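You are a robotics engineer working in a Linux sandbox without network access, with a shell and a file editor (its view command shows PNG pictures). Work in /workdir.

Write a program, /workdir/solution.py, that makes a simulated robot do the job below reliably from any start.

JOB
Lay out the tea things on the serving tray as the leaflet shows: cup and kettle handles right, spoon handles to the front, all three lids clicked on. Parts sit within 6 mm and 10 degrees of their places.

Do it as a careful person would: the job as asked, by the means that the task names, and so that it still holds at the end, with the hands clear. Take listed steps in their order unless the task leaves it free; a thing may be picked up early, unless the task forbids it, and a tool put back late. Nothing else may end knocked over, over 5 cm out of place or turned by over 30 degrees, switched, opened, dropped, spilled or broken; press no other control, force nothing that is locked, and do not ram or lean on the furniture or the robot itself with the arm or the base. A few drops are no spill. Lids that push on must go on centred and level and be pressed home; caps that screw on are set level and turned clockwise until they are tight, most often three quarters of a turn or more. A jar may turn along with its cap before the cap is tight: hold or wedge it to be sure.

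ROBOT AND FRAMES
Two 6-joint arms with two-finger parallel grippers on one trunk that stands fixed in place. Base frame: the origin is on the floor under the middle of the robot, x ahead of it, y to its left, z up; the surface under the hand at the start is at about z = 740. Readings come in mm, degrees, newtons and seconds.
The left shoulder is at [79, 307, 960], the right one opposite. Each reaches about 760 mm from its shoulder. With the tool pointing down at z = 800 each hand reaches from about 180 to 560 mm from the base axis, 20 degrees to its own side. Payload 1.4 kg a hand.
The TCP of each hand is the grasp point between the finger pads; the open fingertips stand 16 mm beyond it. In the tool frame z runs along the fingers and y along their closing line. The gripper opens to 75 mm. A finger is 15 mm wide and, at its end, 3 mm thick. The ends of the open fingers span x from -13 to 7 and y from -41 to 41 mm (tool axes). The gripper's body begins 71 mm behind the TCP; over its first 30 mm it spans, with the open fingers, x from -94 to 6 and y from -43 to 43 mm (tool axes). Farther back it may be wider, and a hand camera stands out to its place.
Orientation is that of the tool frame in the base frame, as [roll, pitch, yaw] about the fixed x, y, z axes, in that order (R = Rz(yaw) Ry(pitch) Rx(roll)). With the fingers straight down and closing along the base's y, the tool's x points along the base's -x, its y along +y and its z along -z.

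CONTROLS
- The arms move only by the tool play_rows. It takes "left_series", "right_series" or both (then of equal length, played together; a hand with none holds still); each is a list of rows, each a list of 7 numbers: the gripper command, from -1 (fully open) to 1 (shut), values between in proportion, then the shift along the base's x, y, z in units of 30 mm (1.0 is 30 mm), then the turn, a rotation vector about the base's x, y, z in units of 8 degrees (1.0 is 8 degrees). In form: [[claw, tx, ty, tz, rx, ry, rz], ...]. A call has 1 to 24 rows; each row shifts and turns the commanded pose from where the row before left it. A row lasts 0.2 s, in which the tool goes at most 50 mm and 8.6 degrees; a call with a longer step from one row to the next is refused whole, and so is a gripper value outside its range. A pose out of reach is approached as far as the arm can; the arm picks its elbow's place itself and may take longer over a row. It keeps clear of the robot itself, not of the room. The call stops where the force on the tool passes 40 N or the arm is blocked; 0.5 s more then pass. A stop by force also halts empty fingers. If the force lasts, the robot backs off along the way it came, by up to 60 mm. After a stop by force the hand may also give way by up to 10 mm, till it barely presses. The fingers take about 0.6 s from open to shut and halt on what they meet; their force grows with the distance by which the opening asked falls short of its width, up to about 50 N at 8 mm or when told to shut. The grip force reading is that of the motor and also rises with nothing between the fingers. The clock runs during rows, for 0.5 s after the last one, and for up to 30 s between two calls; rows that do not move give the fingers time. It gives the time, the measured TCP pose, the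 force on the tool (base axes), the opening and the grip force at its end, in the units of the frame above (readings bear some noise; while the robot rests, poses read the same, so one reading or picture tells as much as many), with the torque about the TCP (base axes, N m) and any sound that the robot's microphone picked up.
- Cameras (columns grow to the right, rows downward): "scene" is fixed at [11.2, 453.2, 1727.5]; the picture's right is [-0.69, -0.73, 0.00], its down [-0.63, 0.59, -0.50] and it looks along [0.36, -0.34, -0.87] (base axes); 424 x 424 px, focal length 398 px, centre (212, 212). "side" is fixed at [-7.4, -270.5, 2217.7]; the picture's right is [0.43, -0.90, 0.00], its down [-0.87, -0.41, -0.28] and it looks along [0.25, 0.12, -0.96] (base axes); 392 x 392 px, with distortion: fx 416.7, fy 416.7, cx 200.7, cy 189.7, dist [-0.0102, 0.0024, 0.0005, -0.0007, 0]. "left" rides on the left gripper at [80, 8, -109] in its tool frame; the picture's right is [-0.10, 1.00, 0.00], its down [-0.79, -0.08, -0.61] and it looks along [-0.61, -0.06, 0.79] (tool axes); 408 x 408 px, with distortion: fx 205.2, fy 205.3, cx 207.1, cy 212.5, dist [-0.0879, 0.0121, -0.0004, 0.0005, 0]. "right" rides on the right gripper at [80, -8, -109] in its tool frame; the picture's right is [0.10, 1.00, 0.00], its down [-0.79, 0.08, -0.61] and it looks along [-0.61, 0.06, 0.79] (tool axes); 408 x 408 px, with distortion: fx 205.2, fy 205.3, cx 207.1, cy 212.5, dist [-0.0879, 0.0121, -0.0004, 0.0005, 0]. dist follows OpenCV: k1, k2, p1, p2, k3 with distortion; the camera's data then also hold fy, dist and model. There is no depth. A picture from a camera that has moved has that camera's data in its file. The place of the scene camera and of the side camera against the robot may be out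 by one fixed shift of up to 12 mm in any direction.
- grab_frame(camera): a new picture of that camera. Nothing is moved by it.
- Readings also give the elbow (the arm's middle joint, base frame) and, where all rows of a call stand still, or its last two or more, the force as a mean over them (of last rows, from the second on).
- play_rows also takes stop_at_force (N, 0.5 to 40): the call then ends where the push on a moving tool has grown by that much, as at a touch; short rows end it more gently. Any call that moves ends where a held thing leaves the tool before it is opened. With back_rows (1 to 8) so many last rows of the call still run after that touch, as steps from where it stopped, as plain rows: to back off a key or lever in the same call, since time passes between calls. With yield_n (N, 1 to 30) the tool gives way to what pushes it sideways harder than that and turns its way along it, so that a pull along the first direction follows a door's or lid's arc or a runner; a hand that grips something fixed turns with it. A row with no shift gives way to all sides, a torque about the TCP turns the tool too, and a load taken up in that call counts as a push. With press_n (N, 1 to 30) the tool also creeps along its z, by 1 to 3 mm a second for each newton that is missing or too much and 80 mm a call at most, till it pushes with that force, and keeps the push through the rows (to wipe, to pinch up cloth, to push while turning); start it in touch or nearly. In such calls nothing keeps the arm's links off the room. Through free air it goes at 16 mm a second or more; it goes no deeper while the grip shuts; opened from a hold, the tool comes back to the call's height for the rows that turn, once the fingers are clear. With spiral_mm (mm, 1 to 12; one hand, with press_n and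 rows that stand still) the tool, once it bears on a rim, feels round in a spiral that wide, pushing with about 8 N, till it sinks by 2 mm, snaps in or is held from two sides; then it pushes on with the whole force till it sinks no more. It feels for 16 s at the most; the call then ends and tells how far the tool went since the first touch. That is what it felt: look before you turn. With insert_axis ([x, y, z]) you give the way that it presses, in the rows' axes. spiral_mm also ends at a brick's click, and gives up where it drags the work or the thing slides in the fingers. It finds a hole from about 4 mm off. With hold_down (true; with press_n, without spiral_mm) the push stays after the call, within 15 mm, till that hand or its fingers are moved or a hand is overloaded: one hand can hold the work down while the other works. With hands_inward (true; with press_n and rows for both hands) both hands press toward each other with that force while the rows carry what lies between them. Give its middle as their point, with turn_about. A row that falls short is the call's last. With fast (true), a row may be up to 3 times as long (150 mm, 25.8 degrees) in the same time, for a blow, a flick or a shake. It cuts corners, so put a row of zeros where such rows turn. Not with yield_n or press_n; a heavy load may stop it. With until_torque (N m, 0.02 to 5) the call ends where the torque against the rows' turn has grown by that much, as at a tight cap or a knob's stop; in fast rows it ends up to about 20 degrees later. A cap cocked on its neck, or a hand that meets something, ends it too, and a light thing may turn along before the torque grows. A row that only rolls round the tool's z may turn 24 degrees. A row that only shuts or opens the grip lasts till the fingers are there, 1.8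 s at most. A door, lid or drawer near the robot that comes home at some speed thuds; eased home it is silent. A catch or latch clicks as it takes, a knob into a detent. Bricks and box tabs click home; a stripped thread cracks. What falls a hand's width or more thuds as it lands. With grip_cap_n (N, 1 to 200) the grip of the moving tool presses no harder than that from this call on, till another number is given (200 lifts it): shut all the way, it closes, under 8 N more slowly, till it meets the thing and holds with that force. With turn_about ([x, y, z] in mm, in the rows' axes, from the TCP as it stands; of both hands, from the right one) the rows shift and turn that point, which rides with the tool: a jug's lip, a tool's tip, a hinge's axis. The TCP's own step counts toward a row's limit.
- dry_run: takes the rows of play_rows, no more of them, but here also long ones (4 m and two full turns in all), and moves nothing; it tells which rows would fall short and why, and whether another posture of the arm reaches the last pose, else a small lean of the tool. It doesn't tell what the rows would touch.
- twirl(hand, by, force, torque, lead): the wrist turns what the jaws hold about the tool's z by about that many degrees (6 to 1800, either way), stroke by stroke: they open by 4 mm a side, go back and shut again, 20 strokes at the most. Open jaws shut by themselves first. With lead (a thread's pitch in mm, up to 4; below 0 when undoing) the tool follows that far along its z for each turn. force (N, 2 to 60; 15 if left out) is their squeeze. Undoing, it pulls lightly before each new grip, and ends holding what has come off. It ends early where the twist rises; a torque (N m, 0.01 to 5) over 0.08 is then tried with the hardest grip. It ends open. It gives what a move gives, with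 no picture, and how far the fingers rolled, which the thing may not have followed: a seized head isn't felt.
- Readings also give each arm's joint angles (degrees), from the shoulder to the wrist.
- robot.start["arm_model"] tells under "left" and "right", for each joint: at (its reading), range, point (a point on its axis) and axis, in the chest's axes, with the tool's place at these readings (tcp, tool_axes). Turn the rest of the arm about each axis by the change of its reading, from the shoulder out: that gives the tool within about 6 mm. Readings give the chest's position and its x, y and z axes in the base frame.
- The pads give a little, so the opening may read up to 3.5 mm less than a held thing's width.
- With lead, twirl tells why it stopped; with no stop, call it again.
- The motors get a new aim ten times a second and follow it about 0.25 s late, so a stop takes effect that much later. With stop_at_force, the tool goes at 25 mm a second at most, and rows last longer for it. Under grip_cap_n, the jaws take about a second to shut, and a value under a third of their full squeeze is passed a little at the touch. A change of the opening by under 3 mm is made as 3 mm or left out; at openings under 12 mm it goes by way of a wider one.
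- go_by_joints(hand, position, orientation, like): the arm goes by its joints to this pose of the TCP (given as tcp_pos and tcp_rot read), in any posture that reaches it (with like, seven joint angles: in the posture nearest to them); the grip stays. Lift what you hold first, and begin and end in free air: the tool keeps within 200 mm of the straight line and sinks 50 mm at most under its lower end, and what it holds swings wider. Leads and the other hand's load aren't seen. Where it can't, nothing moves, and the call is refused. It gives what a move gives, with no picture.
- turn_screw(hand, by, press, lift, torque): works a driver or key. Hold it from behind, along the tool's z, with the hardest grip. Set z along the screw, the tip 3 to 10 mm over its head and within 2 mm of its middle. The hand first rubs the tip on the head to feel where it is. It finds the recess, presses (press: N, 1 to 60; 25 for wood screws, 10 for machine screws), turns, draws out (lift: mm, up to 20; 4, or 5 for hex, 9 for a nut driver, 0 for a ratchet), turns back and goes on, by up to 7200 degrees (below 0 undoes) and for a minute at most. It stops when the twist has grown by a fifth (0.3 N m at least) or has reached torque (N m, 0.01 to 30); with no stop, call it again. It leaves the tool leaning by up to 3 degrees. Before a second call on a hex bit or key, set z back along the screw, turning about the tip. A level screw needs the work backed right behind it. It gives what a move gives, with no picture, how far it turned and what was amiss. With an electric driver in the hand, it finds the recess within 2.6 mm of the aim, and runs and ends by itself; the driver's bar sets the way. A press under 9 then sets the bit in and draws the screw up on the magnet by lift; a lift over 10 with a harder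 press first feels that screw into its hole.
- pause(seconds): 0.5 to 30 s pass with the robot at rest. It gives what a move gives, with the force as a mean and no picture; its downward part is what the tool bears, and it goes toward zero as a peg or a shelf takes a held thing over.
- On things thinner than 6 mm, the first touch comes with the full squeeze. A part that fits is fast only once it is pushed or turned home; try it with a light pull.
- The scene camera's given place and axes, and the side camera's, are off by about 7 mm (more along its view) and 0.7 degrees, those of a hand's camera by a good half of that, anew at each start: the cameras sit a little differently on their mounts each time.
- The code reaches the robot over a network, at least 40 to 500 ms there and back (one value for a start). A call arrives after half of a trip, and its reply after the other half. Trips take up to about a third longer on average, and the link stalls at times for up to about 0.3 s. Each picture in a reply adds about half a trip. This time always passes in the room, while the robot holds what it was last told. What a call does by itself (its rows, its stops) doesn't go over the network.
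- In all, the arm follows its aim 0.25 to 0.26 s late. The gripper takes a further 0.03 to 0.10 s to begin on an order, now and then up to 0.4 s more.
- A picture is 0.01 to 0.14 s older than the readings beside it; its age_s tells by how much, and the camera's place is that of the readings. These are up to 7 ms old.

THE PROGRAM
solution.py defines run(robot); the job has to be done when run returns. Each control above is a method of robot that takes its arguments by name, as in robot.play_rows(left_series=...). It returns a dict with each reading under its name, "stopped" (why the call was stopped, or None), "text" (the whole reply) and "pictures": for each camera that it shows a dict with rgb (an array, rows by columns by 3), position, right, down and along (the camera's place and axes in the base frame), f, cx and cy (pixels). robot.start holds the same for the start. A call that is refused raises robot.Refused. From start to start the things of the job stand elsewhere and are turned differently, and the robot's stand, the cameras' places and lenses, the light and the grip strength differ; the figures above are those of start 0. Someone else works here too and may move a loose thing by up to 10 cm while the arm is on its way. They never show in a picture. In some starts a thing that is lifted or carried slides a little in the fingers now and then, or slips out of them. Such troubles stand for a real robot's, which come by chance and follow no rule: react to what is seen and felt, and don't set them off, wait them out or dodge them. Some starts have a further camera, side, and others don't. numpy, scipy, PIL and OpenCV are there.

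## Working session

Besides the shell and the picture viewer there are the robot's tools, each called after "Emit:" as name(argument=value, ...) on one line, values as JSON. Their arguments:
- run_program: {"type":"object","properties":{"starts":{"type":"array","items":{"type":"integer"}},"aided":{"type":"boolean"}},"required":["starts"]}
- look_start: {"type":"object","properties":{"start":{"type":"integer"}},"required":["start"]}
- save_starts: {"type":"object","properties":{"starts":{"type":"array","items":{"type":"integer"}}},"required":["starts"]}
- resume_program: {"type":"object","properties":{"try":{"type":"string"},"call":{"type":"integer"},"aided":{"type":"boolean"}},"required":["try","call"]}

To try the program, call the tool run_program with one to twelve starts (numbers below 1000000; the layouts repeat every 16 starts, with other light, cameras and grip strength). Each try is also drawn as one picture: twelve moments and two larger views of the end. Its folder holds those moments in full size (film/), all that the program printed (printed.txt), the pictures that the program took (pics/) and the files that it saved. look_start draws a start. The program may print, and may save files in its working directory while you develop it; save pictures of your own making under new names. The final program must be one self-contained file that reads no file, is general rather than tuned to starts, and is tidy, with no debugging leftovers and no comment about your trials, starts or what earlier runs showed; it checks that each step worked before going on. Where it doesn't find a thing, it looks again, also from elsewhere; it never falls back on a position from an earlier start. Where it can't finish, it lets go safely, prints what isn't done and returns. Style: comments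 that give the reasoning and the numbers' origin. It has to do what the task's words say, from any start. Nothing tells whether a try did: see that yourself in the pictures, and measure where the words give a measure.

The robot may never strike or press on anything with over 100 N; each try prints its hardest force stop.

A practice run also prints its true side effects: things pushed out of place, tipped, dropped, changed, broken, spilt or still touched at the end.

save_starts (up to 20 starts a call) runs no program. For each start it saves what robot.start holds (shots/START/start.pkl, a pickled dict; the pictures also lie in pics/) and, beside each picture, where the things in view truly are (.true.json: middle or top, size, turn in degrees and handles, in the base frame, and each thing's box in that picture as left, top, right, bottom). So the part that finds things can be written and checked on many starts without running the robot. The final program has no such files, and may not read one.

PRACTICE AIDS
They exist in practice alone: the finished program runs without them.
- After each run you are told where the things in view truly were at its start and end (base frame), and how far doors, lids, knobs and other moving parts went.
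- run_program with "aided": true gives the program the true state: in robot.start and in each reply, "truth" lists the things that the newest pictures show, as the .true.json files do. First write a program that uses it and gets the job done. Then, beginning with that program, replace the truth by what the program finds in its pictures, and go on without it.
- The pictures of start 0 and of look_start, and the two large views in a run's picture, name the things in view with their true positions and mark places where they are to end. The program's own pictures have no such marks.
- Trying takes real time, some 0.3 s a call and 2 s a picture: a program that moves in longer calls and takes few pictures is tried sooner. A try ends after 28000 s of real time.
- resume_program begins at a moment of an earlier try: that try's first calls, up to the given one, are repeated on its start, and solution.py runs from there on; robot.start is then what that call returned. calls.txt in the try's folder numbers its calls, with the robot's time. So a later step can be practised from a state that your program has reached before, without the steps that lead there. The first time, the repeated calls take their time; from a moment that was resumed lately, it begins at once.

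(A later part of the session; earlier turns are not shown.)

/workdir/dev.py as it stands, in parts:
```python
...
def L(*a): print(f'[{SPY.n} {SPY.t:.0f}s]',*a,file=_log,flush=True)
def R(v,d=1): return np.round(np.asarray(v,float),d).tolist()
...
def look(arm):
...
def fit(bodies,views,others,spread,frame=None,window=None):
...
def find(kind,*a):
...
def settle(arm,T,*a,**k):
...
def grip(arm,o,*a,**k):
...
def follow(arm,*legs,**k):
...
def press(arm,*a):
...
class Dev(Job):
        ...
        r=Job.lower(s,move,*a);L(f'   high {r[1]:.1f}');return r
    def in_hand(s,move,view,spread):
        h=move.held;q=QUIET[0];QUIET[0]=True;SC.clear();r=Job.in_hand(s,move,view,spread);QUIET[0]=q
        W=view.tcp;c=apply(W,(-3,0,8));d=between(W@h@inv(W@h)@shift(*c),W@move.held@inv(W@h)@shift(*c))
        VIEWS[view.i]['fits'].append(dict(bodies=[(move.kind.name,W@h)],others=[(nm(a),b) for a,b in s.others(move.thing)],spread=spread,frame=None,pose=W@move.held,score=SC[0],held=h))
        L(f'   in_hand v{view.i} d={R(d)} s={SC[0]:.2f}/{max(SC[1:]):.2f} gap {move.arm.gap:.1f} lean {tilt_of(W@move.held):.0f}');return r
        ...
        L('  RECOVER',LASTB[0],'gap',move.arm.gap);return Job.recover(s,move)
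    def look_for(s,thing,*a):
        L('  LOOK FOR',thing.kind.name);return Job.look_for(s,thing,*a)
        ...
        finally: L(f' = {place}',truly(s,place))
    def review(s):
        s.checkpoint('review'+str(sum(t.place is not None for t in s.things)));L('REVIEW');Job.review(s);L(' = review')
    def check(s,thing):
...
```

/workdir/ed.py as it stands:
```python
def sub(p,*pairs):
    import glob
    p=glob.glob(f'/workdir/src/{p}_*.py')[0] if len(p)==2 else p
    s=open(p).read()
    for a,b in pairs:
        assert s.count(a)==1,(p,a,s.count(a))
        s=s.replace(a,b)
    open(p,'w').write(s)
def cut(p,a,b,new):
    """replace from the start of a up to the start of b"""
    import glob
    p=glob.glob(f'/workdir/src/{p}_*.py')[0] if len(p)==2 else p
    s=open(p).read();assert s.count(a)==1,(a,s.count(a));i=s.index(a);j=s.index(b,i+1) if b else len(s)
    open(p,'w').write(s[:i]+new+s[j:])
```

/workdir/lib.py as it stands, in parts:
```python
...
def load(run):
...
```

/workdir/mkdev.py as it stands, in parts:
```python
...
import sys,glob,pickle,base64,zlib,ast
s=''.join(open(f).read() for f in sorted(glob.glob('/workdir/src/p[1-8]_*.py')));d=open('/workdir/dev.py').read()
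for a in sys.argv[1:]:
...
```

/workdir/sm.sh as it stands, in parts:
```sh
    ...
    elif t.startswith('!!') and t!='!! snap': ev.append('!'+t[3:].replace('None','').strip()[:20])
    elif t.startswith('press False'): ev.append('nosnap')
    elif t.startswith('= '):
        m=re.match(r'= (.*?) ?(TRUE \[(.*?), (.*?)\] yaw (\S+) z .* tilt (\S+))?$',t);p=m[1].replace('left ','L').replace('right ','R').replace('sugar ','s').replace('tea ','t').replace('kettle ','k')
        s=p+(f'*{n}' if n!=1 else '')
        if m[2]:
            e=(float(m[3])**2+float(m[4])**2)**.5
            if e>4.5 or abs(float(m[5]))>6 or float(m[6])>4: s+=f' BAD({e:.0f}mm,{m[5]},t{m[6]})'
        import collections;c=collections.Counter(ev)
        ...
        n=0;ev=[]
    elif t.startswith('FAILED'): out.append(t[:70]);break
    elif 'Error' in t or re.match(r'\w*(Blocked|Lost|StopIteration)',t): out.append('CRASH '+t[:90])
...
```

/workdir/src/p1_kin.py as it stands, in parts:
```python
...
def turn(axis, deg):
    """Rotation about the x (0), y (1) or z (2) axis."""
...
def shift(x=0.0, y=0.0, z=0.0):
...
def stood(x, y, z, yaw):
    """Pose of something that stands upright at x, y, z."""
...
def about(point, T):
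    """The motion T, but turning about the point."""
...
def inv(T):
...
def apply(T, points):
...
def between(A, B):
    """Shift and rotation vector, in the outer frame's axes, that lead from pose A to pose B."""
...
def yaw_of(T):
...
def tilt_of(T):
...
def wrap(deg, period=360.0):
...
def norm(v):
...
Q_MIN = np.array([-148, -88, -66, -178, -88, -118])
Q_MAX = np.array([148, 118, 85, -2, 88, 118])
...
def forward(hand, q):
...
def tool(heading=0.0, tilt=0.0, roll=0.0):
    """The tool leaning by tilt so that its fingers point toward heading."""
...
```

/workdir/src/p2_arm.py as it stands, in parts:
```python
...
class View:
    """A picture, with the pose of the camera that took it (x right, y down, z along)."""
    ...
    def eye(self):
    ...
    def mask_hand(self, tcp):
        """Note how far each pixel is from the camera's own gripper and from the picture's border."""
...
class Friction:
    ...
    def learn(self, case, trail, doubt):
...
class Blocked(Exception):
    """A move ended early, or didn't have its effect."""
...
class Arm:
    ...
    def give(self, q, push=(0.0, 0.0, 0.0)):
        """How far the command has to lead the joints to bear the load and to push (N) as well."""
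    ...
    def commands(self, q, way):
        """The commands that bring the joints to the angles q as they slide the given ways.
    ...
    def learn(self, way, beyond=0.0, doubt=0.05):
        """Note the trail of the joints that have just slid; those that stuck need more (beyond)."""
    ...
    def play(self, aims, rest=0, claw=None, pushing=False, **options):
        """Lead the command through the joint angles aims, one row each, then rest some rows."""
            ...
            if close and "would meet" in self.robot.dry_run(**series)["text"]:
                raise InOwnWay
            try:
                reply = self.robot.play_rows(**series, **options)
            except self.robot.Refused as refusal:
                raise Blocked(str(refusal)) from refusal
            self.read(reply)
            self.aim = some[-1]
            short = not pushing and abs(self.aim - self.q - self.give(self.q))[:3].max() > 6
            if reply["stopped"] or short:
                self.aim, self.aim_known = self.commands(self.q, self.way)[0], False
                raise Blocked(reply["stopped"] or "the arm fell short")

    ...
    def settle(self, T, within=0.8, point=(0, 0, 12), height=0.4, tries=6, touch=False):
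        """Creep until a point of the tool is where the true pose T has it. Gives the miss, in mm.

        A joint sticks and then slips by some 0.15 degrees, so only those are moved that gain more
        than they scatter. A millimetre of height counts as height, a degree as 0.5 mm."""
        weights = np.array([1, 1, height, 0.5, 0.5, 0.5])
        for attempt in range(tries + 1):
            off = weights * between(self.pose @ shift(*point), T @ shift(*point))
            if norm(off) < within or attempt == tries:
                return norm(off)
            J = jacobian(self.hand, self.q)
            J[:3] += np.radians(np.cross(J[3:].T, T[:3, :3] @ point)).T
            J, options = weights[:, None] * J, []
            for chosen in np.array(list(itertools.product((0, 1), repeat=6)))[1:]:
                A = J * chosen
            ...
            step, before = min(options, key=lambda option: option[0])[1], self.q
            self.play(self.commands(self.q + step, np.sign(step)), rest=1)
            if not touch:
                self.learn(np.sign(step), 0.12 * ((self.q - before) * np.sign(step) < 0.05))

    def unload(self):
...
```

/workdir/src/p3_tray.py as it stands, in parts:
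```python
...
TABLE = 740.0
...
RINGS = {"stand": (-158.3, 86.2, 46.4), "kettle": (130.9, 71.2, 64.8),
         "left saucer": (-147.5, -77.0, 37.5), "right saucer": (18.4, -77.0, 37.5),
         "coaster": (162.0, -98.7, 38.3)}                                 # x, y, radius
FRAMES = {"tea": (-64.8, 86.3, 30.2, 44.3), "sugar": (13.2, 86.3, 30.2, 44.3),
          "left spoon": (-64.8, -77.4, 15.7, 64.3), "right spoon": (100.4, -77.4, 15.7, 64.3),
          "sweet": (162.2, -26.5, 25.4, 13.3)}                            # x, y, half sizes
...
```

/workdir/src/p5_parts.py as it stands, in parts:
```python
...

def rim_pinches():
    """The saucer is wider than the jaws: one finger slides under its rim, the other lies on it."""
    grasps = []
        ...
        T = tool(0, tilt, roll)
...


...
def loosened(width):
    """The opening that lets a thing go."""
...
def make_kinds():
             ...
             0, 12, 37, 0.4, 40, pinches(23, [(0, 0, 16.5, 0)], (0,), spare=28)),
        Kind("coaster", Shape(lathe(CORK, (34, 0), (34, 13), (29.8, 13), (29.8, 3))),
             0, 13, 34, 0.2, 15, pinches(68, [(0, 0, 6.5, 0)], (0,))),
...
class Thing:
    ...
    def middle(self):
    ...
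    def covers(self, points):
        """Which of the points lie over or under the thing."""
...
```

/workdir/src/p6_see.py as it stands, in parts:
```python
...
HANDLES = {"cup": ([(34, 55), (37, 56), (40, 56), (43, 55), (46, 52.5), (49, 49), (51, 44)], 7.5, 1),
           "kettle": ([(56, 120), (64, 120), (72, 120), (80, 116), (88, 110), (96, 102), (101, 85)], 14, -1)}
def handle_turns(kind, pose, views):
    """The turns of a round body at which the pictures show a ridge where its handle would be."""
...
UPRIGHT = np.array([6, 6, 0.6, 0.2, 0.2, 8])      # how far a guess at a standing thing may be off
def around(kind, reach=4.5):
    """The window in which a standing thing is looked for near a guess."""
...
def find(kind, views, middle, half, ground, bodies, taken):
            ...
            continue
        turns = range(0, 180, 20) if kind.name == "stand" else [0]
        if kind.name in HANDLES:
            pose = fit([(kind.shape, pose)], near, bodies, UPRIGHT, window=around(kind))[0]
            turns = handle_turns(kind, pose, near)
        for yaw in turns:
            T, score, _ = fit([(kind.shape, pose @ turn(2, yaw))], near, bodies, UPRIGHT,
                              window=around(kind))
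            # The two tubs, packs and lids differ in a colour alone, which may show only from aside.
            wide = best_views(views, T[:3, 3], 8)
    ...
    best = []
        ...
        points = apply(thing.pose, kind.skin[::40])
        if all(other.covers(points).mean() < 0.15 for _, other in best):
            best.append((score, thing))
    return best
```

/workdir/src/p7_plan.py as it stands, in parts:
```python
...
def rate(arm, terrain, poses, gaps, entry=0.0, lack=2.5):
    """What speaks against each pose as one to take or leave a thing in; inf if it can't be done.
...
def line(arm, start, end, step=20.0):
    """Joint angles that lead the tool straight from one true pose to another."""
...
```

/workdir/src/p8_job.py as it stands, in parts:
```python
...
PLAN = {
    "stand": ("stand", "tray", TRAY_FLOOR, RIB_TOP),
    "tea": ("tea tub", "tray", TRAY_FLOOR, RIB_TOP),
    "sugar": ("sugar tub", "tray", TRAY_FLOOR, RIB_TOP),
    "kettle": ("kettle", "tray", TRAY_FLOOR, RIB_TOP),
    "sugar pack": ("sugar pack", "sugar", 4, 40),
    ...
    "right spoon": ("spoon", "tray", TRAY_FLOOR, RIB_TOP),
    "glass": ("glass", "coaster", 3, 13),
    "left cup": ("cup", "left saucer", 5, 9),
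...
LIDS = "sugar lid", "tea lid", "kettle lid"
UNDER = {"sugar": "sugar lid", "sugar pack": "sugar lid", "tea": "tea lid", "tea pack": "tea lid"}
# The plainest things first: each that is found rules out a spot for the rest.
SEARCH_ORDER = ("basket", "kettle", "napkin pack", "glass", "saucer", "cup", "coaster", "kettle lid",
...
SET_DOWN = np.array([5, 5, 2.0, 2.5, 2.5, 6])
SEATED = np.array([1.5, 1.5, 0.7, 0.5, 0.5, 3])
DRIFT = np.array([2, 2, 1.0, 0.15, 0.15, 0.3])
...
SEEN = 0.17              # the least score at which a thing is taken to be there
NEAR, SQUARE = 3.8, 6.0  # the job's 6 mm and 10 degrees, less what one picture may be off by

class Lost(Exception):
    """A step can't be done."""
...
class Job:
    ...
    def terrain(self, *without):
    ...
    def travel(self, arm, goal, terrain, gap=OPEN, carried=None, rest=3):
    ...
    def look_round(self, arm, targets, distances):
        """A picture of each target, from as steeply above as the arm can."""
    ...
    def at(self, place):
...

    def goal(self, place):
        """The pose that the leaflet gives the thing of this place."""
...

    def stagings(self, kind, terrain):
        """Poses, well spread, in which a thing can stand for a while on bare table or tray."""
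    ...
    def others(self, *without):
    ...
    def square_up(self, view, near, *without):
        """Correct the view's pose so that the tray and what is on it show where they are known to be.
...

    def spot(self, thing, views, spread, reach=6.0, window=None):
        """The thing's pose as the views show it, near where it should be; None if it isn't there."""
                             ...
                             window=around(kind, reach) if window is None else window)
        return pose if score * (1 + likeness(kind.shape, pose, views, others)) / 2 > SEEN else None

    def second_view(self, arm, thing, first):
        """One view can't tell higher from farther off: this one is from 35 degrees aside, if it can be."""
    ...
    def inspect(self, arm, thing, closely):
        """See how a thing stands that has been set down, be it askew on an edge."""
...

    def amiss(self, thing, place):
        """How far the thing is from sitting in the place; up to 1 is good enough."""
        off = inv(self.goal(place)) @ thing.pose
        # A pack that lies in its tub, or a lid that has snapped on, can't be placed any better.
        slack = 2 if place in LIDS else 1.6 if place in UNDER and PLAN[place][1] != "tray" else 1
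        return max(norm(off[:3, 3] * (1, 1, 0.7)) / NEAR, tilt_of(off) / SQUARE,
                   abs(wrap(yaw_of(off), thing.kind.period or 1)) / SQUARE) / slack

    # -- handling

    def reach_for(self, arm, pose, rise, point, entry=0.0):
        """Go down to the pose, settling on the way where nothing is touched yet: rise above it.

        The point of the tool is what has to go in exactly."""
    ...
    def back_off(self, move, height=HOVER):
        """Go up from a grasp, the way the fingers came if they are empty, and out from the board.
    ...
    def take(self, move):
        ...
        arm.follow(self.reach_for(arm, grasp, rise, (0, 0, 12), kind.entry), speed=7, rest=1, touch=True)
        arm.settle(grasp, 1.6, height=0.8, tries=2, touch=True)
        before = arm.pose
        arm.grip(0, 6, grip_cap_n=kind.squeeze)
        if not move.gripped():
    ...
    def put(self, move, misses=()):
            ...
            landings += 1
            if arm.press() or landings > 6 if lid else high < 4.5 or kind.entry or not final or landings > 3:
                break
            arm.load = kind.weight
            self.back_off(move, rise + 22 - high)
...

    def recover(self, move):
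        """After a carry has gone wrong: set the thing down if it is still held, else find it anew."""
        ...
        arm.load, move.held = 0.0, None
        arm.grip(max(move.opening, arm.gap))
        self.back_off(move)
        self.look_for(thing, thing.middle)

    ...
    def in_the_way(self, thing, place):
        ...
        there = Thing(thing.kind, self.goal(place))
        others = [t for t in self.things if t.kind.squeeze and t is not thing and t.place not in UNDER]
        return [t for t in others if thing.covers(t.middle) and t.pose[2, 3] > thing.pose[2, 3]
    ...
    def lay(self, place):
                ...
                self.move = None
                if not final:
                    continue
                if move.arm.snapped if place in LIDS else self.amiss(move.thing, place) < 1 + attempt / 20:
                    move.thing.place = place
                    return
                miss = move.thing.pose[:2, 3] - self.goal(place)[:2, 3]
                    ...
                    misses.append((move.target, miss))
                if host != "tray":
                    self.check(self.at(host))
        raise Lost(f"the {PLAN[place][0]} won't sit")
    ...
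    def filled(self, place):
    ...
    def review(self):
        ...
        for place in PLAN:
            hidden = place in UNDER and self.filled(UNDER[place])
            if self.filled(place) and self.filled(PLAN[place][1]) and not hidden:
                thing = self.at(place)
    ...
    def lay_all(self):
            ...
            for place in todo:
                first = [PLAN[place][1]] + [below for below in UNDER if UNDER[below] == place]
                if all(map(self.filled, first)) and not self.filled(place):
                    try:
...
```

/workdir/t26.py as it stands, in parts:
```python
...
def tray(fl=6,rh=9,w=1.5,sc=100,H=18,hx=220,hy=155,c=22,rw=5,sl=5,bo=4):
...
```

```bash
cd /workdir; python3 - <<'EOF'
from lib import *
d=pickle.load(open('runs/034_start5/log.pkl','rb'))
for f in d['fr']:
    if 612<=f['n']<=628: print(f['n'],f['h'],f['q0'].round(),'->',f['q'].round(),'to',f['to'].round(),forward(f['h'],f['q'])[:3,3].round())
print(Q_MIN,Q_MAX)
EOF
sed -n 615,626p runs/034_start5/calls.txt; grep -n "short" runs/0[23]*/log.txt | grep blocked | cut -c1-100 | head
```

```text
614 left [-59.  49.  -8. -58.  13.  31.] -> [-59.  50.  -8. -59.  14.  31.] to [-59.  50.  -8. -59.  14.  31.] [ 291. -121.  771.]
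617 left [-59.  50.  -8. -59.  14.  31.] -> [-59.  45. -11. -52.  14.  31.] to [-59.  46. -11. -52.  14.  31.] [ 293. -124.  818.]
619 left [-59.  45. -11. -52.  14.  31.] -> [-69.  51. -24. -25.   4. 104.] to [-69.  50. -24. -24.   4. 104.] [ 260. -127.  827.]
621 left [-69.  51. -24. -25.   4. 104.] -> [ 30.  -2.  10. -21.   1.   2.] to [ 30.  -2.  10. -23.   2.   2.] [ 299.  434. 1007.]
622 right [-30.  -4.  12. -24.   1.   2.] -> [ 27.  76. -67.  -8.   0. -68.] to [ 26.  72. -59. -12.   1. -67.] [ 532. -106.  808.]
626 right [ 27.  75. -65.  -9.   0. -68.] -> [ 26.  44. -39. -21.   2. -83.] to [ 26.  46. -41. -19.   2. -83.] [ 542. -119.  959.]
628 right [ 26.  44. -39. -21.   2. -83.] -> [ 38.  26. -20. -19.   5. -71.] to [ 38.  26. -21. -18.   5. -71.] [430. -79. 999.]
[-148  -88  -66 -178  -88 -118] [148 118  85  -2  88 118]
615 965.9 s play_rows
616 967.0 s play_rows
617 969.2 s play_rows
618 969.3 s grab_frame
619 973.1 s play_rows
620 973.1 s grab_frame
621 978.6 s play_rows
622 982.0 s play_rows
623 983.2 s play_rows
624 984.0 s go_by_joints
625 985.1 s play_rows
626 987.0 s play_rows
runs/027_start2/log.txt:303:[593 1262s]    blocked: the arm fell short
runs/027_start2/log.txt:362:[648 1378s]    blocked: the arm fell short
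runs/027_start2/log.txt:421:[703 1491s]    blocked: the arm fell short
runs/027_start2/log.txt:450:[732 1551s]    blocked: the arm fell short
runs/027_start2/log.txt:455:[737 1561s]    blocked: the arm fell short
runs/027_start2/log.txt:460:[742 1572s]    blocked: the arm fell short
runs/027_start2/log.txt:474:[755 1598s]    blocked: the arm fell short
runs/027_start2/log.txt:485:[762 1612s]    blocked: the arm fell short
runs/027_start2/log.txt:490:[767 1622s]    blocked: the arm fell short
runs/027_start2/log.txt:495:[772 1632s]    blocked: the arm fell short
```

```bash
cd /workdir; grep -n "^def \|^class " src/p1_kin.py | tr '\n' ' '; sed -n '/^def tool/,/^$/p' src/p1_kin.py; cat > /tmp/e.py <<'EOF'
from ed import *
sub('p2',('''            short = not pushing and abs(self.aim - self.q - self.give(self.q))[:3].max() > 6
            if reply["stopped"] or short:
''','''            # Friction alone leaves a joint 3 degrees behind, and the tool 20 mm.
            free = self.aim - self.give(self.q)
            short = abs(free - self.q)[:3].max() > 6 and norm(
                between(forward(self.hand, free), self.reading)[:3]) > 25
            if reply["stopped"] or short and not pushing:
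'''),
('''        weights = np.array([1, 1, height, 0.5, 0.5, 0.5])
''','''        weights, extra = np.array([1, 1, height, 0.5, 0.5, 0.5]), np.zeros(6)
'''),
('''            self.play(self.commands(self.q + step, np.sign(step)), rest=1)
            if not touch:
                self.learn(np.sign(step), 0.12 * ((self.q - before) * np.sign(step) < 0.05))
''','''            self.play(self.commands(self.q + step, np.sign(step)) + extra * np.sign(step), rest=1)
            stuck = ((self.q - before) * np.sign(step) < 0.05) & (step != 0)
            if touch:
                extra += 0.3 * stuck
            else:
                self.learn(np.sign(step), 0.12 * stuck)
'''))
sub('p5',('(29.8, 13), (29.8, 3))','(29.8, 13), (29.8, 6))'),
('''def rim_pinches():''','''def pokes():
    """Poses in which the shut fingertips bear on the origin from above, and their costs."""
    headings, tilts = np.array(list(itertools.product(range(0, 360, 20), (-15, 0, 15, 28, 40)))).T
    edge = np.select([tilts > 0, tilts < 0], [5.5, -11.5], -3)
    return tool(headings, tilts, 0 * tilts) @ np.array([shift(-x, 0, -16) for x in edge]), (tilts / 20) ** 2


def rim_pinches():'''))
sub('p6',('''        turns = range(0, 180, 20) if kind.name == "stand" else [0]
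        if kind.name in HANDLES:
            pose = fit([(kind.shape, pose)], near, bodies, UPRIGHT, window=around(kind))[0]
            turns = handle_turns(kind, pose, near)
        for yaw in turns:
            T, score, _ = fit([(kind.shape, pose @ turn(2, yaw))], near, bodies, UPRIGHT,
                              window=around(kind))
''','''        turns = turn(2, np.arange(0, 180 if kind.name == "stand" else 1, 20))
        if kind.name in HANDLES:
            pose = fit([(kind.shape, pose)], near, bodies, UPRIGHT, window=around(kind))[0]
            turns = turn(2, np.array(handle_turns(kind, pose, near)))
        if kind.name == "spoon":
            # Its handle, which shows best, looks the same from either end.
            turns = [np.eye(4), about((0, -26.8, 0), turn(2, 180))]
        for turned in turns:
            T, score, _ = fit([(kind.shape, pose @ turned)], near, bodies, UPRIGHT, window=around(kind))
'''),
('''        if all(other.covers(points).mean() < 0.15 for _, other in best):
''','''        if all(other.covers(points).mean() < 0.15 for _, other in best) and all(
                other.covers(points).mean() < 0.4 for other in taken):
'''))
sub('p8',('"glass": ("glass", "coaster", 3, 13)','"glass": ("glass", "coaster", 6, 13)'),
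('''UNDER = {"sugar": "sugar lid", "sugar pack": "sugar lid", "tea": "tea lid", "tea pack": "tea lid"}
''','''PACKS = "sugar pack", "tea pack"
'''),
('''class Lost(Exception):''','''def beneath(place):
    """The places that have to be filled before this one, as it rests on them or shuts them in."""
    host, earlier = PLAN[place][1], list(PLAN)[:list(PLAN).index(place)]
    return [other for other in earlier if host != "tray" and host in (other, PLAN[other][1])]


class Lost(Exception):'''),
('''            if any''' if False else '''                first = [PLAN[place][1]] + [below for below in UNDER if UNDER[below] == place]
                if all(map(self.filled, first)) and not self.filled(place):''','''                if all(map(self.filled, beneath(place))) and not self.filled(place):'''),
('''            hidden = place in UNDER and self.filled(UNDER[place])
''','''            # What lies under another thing is judged by that.
            hidden = any(place in beneath(above) for above in PLAN if self.filled(above))
'''),
('t.place not in UNDER]','t.place not in PACKS]'),
('''        arm.settle(grasp, 1.6, height=0.8, tries=2, touch=True)
        before = arm.pose
''','''        arm.settle(grasp, 1.6, height=0.8, tries=4, touch=True)
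        before = arm.pose
        if before[2, 3] - grasp[2, 3] > np.clip(rise / 2, 4.5, 8):
            raise Blocked("the fingers have come down on something")
'''),
('''        arm.grip(max(move.opening, arm.gap))
        self.back_off(move)
        self.look_for''','''        if arm.claw > 0.9 and arm.gap > 1.5:
            # Opened any wider, the fingers might sweep things away.
            arm.grip(loosened(arm.gap))
        self.back_off(move)
        self.look_for'''))
cut('p8','    def goal(','    def stagings(','''    def seats(self, place):
        """Where the leaflet has the thing of this place: over its outline on the tray, and on its host."""
        name, host, foot, _ = PLAN[place]
        outline = self.tray.pose @ shift(*{**RINGS, **FRAMES}[place if host == "tray" else host][:2])
        T = (outline if host == "tray" else self.at(host).pose) @ shift(z=foot)
        if name in ("cup", "glass"):
            T = stood(*T[:3, 3], yaw_of(outline))
        return shift(*outline[:2, 3] - T[:2, 3]) @ T, T

    def goal(self, place):
        """Halfway between the two, along those axes in which the host leaves the thing room."""
        outline, T = self.seats(place)
        room = {"cup": (1, 1, 0), "glass": (1, 1, 0), "napkin pack": (1, 0, 0)}.get(
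            PLAN[place][0], (0.5, 1, 0) if place in PACKS else (0, 0, 0))
        return T @ shift(*apply(inv(T), outline[:3, 3]) * room / 2)

''')
cut('p8','    def amiss(','    # -- handling','''    def amiss(self, thing, place):
        """How far the thing is from sitting in the place; up to 1 is good enough."""
        seats = self.seats(place)
        if place in LIDS + PACKS:
            # A pack that lies in its tub, or a lid that has snapped on, can't be placed any better.
            seats, slack = seats[1:], 2
        else:
            slack = 1
        return max(max(norm(off[:3, 3] * (1, 1, 0.7)) / NEAR, tilt_of(off) / SQUARE,
                       abs(wrap(yaw_of(off), thing.kind.period or 1)) / SQUARE)
                   for off in [inv(seat) @ thing.pose for seat in seats]) / slack

''')
sub('p8',('''            if arm.press() or landings > 6 if lid else high < 4.5 or kind.entry or not final or landings > 3:
                break
''','''            if lid:
                before = arm.pose[2, 3]
                arm.press()
                high += arm.pose[2, 3] - before
            # Only a thing that has caught on an edge of its place is lifted off for another go.
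            if arm.snapped or high < (2.5 if lid else 4.5) or kind.entry or not final or landings > 3:
                break
'''),
('''    def recover(self, move):''','''    def press_home(self, lid):
        """Push on the middle of a lid with the shut fingertips. Gives whether it has snapped on.

        Pressed while it is held off its middle, a lid goes down at one end only."""
        poses, costs = pokes()
        poses, arms = shift(*apply(lid.pose, (0, 0, lid.kind.shape.high[2]))) @ poses, list(self.arms.values())
        costs = costs + np.array([rate(arm, self.terrain(lid), poses, 0) for arm in arms])
        if not np.isfinite(costs.min()):
            return False
        hand, k = np.unravel_index(costs.argmin(), costs.shape)
        arm, above = arms[hand], shift(z=30) @ poses[k]
        self.travel(arm, above, self.terrain(), 0)
        arm.snapped = False
        pose = self.square_up(arm.look(), lid.pose, lid) @ poses[k]
        try:
            self.reach_for(arm, pose, 5, (-3, 0, 16))
            arm.follow(line(arm, arm.pose, shift(z=-2) @ pose, 6), speed=7, rest=1, touch=True)
            arm.press()
        finally:
            arm.follow(line(arm, arm.pose, above, 7), speed=14, rest=3)
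        self.inspect(arm, lid, closely=True)
        return arm.snapped

    def recover(self, move):'''),
('''                if move.arm.snapped if place in LIDS else self.amiss(move.thing, place) < 1 + attempt / 20:
                    move.thing.place = place
''','''                sits = self.amiss(move.thing, place) < 1 + attempt / 20
                if place in LIDS:
                    sits = move.arm.snapped or sits and self.press_home(move.thing)
                if sits:
                    move.thing.place = place
'''),
('''                if host != "tray":
                    self.check(self.at(host))''','''                if host != "tray" and place not in LIDS:
                    self.check(self.at(host))'''))
cut('p8','    def look_for(','    def in_hand(','''    def confirm(self, thing):
        """Whether two close views bear out a thing that has been glimpsed; they tell its pose better."""
        arm = self.arms["left" if thing.pose[1, 3] > 60 else "right"]
        views = self.look_round(arm, [thing.middle[:2]], (200, 250, 320, 400))
        views += [self.second_view(arm, thing, view) for view in views]
        pose = self.spot(thing, views, FALLEN, needed=1.4 * SEEN) if views else None
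        thing.pose = thing.pose if pose is None else pose
        return pose is not None

    def look_for(self, thing, last):
        """Find a thing that isn't where it was: near the point last, and then farther off."""
        thing.place, views, was = None, [], thing.pose
        for radius, count in ((70, 3), (170, 5), (300, 7)):
            for angle in np.arange(count) * 2 * np.pi / count:
                target = last[:2] + radius * np.array([np.cos(angle), np.sin(angle)])
                views += self.look_round(self.arms["left" if target[1] > 60 else "right"], [target],
                                         (280, 340, 400, 460))
            taken = [t for t in self.things if t.kind.name not in ("basket", "tray") and t is not thing]
            found = find(thing.kind, views, last[:2], (radius + 70,) * 2, self.ground,
                         self.others(thing), taken)
            for score, glimpse in found[:2]:
                thing.pose = glimpse.pose
                if score > 2.5 * SEEN or score > 0.7 * SEEN and self.confirm(thing):
                    return
                thing.pose = was
        self.things.remove(thing)

''')
sub('p8',('def spot(self, thing, views, spread, reach=6.0, window=None):','def spot(self, thing, views, spread, reach=6.0, window=None, needed=SEEN):'),
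('views, others)) / 2 > SEEN else None','views, others)) / 2 > needed else None'),
('''SEATED = np''','''FALLEN = np.array([6, 6, 4.0, 6, 6, 8])
SEATED = np'''))
sub('/workdir/dev.py',('''    def review(s):''','''    def press_home(s,lid):
        L('  POKE');r=Job.press_home(s,lid);L('  poked',r);return r
    def confirm(s,t):
        r=Job.confirm(s,t);L('  confirm',R(t.pose[:3,3],0),r);return r
    def review(s):'''))
EOF
PYTHONPATH=. python3 /tmp/e.py; export OMP_NUM_THREADS=1; python3 mkdev.py; cat > t61.py <<'EOF'
from lib import *
P,c=pokes();tips=apply(P,[(5.5,0,16),(-11.5,0,16)]);print(tips[:5].round(1))
d=load('034_start7');K=make_kinds()
th=pickle.loads(pickle.load(open(f'runs/034_start7/check.pkl','rb'))['left spoon'])['things']
T=[Thing(K[n],P) for n,P,p in th];me=[t for t in T if t.kind.name=='spoon' and t.pose[0,3]<600][0];T.remove(me)
def view_of(d,i):
    l=d['log'][i];v=View(dict(l['pic'],rgb=l['rgb']),l['pose'],l['gap']);v.tcp=l['tcp'];v.mask_hand(v.tcp);return v
V=[view_of(d,i) for i in (175,176,177)]
f=find(K['spoon'],V,(562,-32),(140,140),lambda xy:TABLE,[t.body for t in T],[t for t in T if t.kind.name not in('tray','basket')])
print([(round(s,2),t.pose[:2,3].round(),yaw_of(t.pose).round()) for s,t in f])
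EOF
python3 t61.py; (python3 smoke.py 3 & NOISE=1 SEED=1 python3 smoke.py 4; wait)
```

```text
16:def turn(axis, deg): 28:def shift(x=0.0, y=0.0, z=0.0): 34:def stood(x, y, z, yaw): 39:def nudge(v): 46:def about(point, T): 51:def upright(T): 55:def inv(T): 63:def apply(T, points): 68:def between(A, B): 74:def yaw_of(T): 78:def tilt_of(T): 82:def wrap(deg, period=360.0): 86:def norm(v): 90:def unit(v): 111:def links(hand, q): 123:def forward(hand, q): 127:def inverse(hand, T): 147:def leeway(q): 154:def jacobian(hand, q): 163:def tool(heading=0.0, tilt=0.0, roll=0.0): def tool(heading=0.0, tilt=0.0, roll=0.0):
    """The tool leaning by tilt so that its fingers point toward heading."""
    return turn(2, heading) @ turn(1, -np.asarray(tilt)) @ turn(2, roll) @ DOWN
[[[-16.4   0.    4.4]
  [  0.    0.    0. ]]

 [[ -8.5   0.    0. ]
  [  8.5   0.    0. ]]

 [[  0.    0.    0. ]
  [ 16.4   0.    4.4]]

 [[  0.    0.    0. ]
  [ 15.    0.    8. ]]

 [[  0.    0.    0. ]
  [ 13.    0.   10.9]]]
[(np.float64(0.4), array([551., -82.]), np.float64(-22.0)), (np.float64(0.13), array([505., -36.]), np.float64(2.0)), (np.float64(0.11), array([ 505., -147.]), np.float64(179.0)), (np.float64(0.1), array([ 666., -143.]), np.float64(-180.0))]
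3 55s 441 sugar pack*2, tea pack*2, sugar lid*2, right saucer*3, left saucer*3, right spoon*2, undone []
4 58s 528 tea lid*3, kettle lid*2, right saucer*2, left saucer*5 [test], sweet*2, left spoon*3, right spoon*2, undone []
```

```bash
cd /workdir; python3 - <<'EOF'
from ed import *
sub('p8',('''                if not final:
                    continue
''','''                if not final or move.thing not in self.things:
                    continue
'''))
sub('/workdir/sm.sh',("    elif t.startswith('press False')","    elif t.startswith('poked'): ev.append(t.replace(' ',''))\n    elif t.startswith('checked'): ev.append('C:'+t[8:])\n    elif t.startswith('DROP'): ev.append(t[:40])\n    elif t.startswith('press False')"),
("s=p+(f'*{n}' if n!=1 else '')","s=p+(f'*{n}' if n>1 else '')"),("out.append(t[:70]);break","out.append(t[:70])"),("if e>4.5 or","if e>6.5 or"))
EOF
export OMP_NUM_THREADS=1; python3 mkdev.py; python3 smoke.py 10
```

```text
10 41s 403 sugar pack*2, sugar lid*2, tea lid*2, right saucer*2, left saucer*2, right spoon*2, undone []
```

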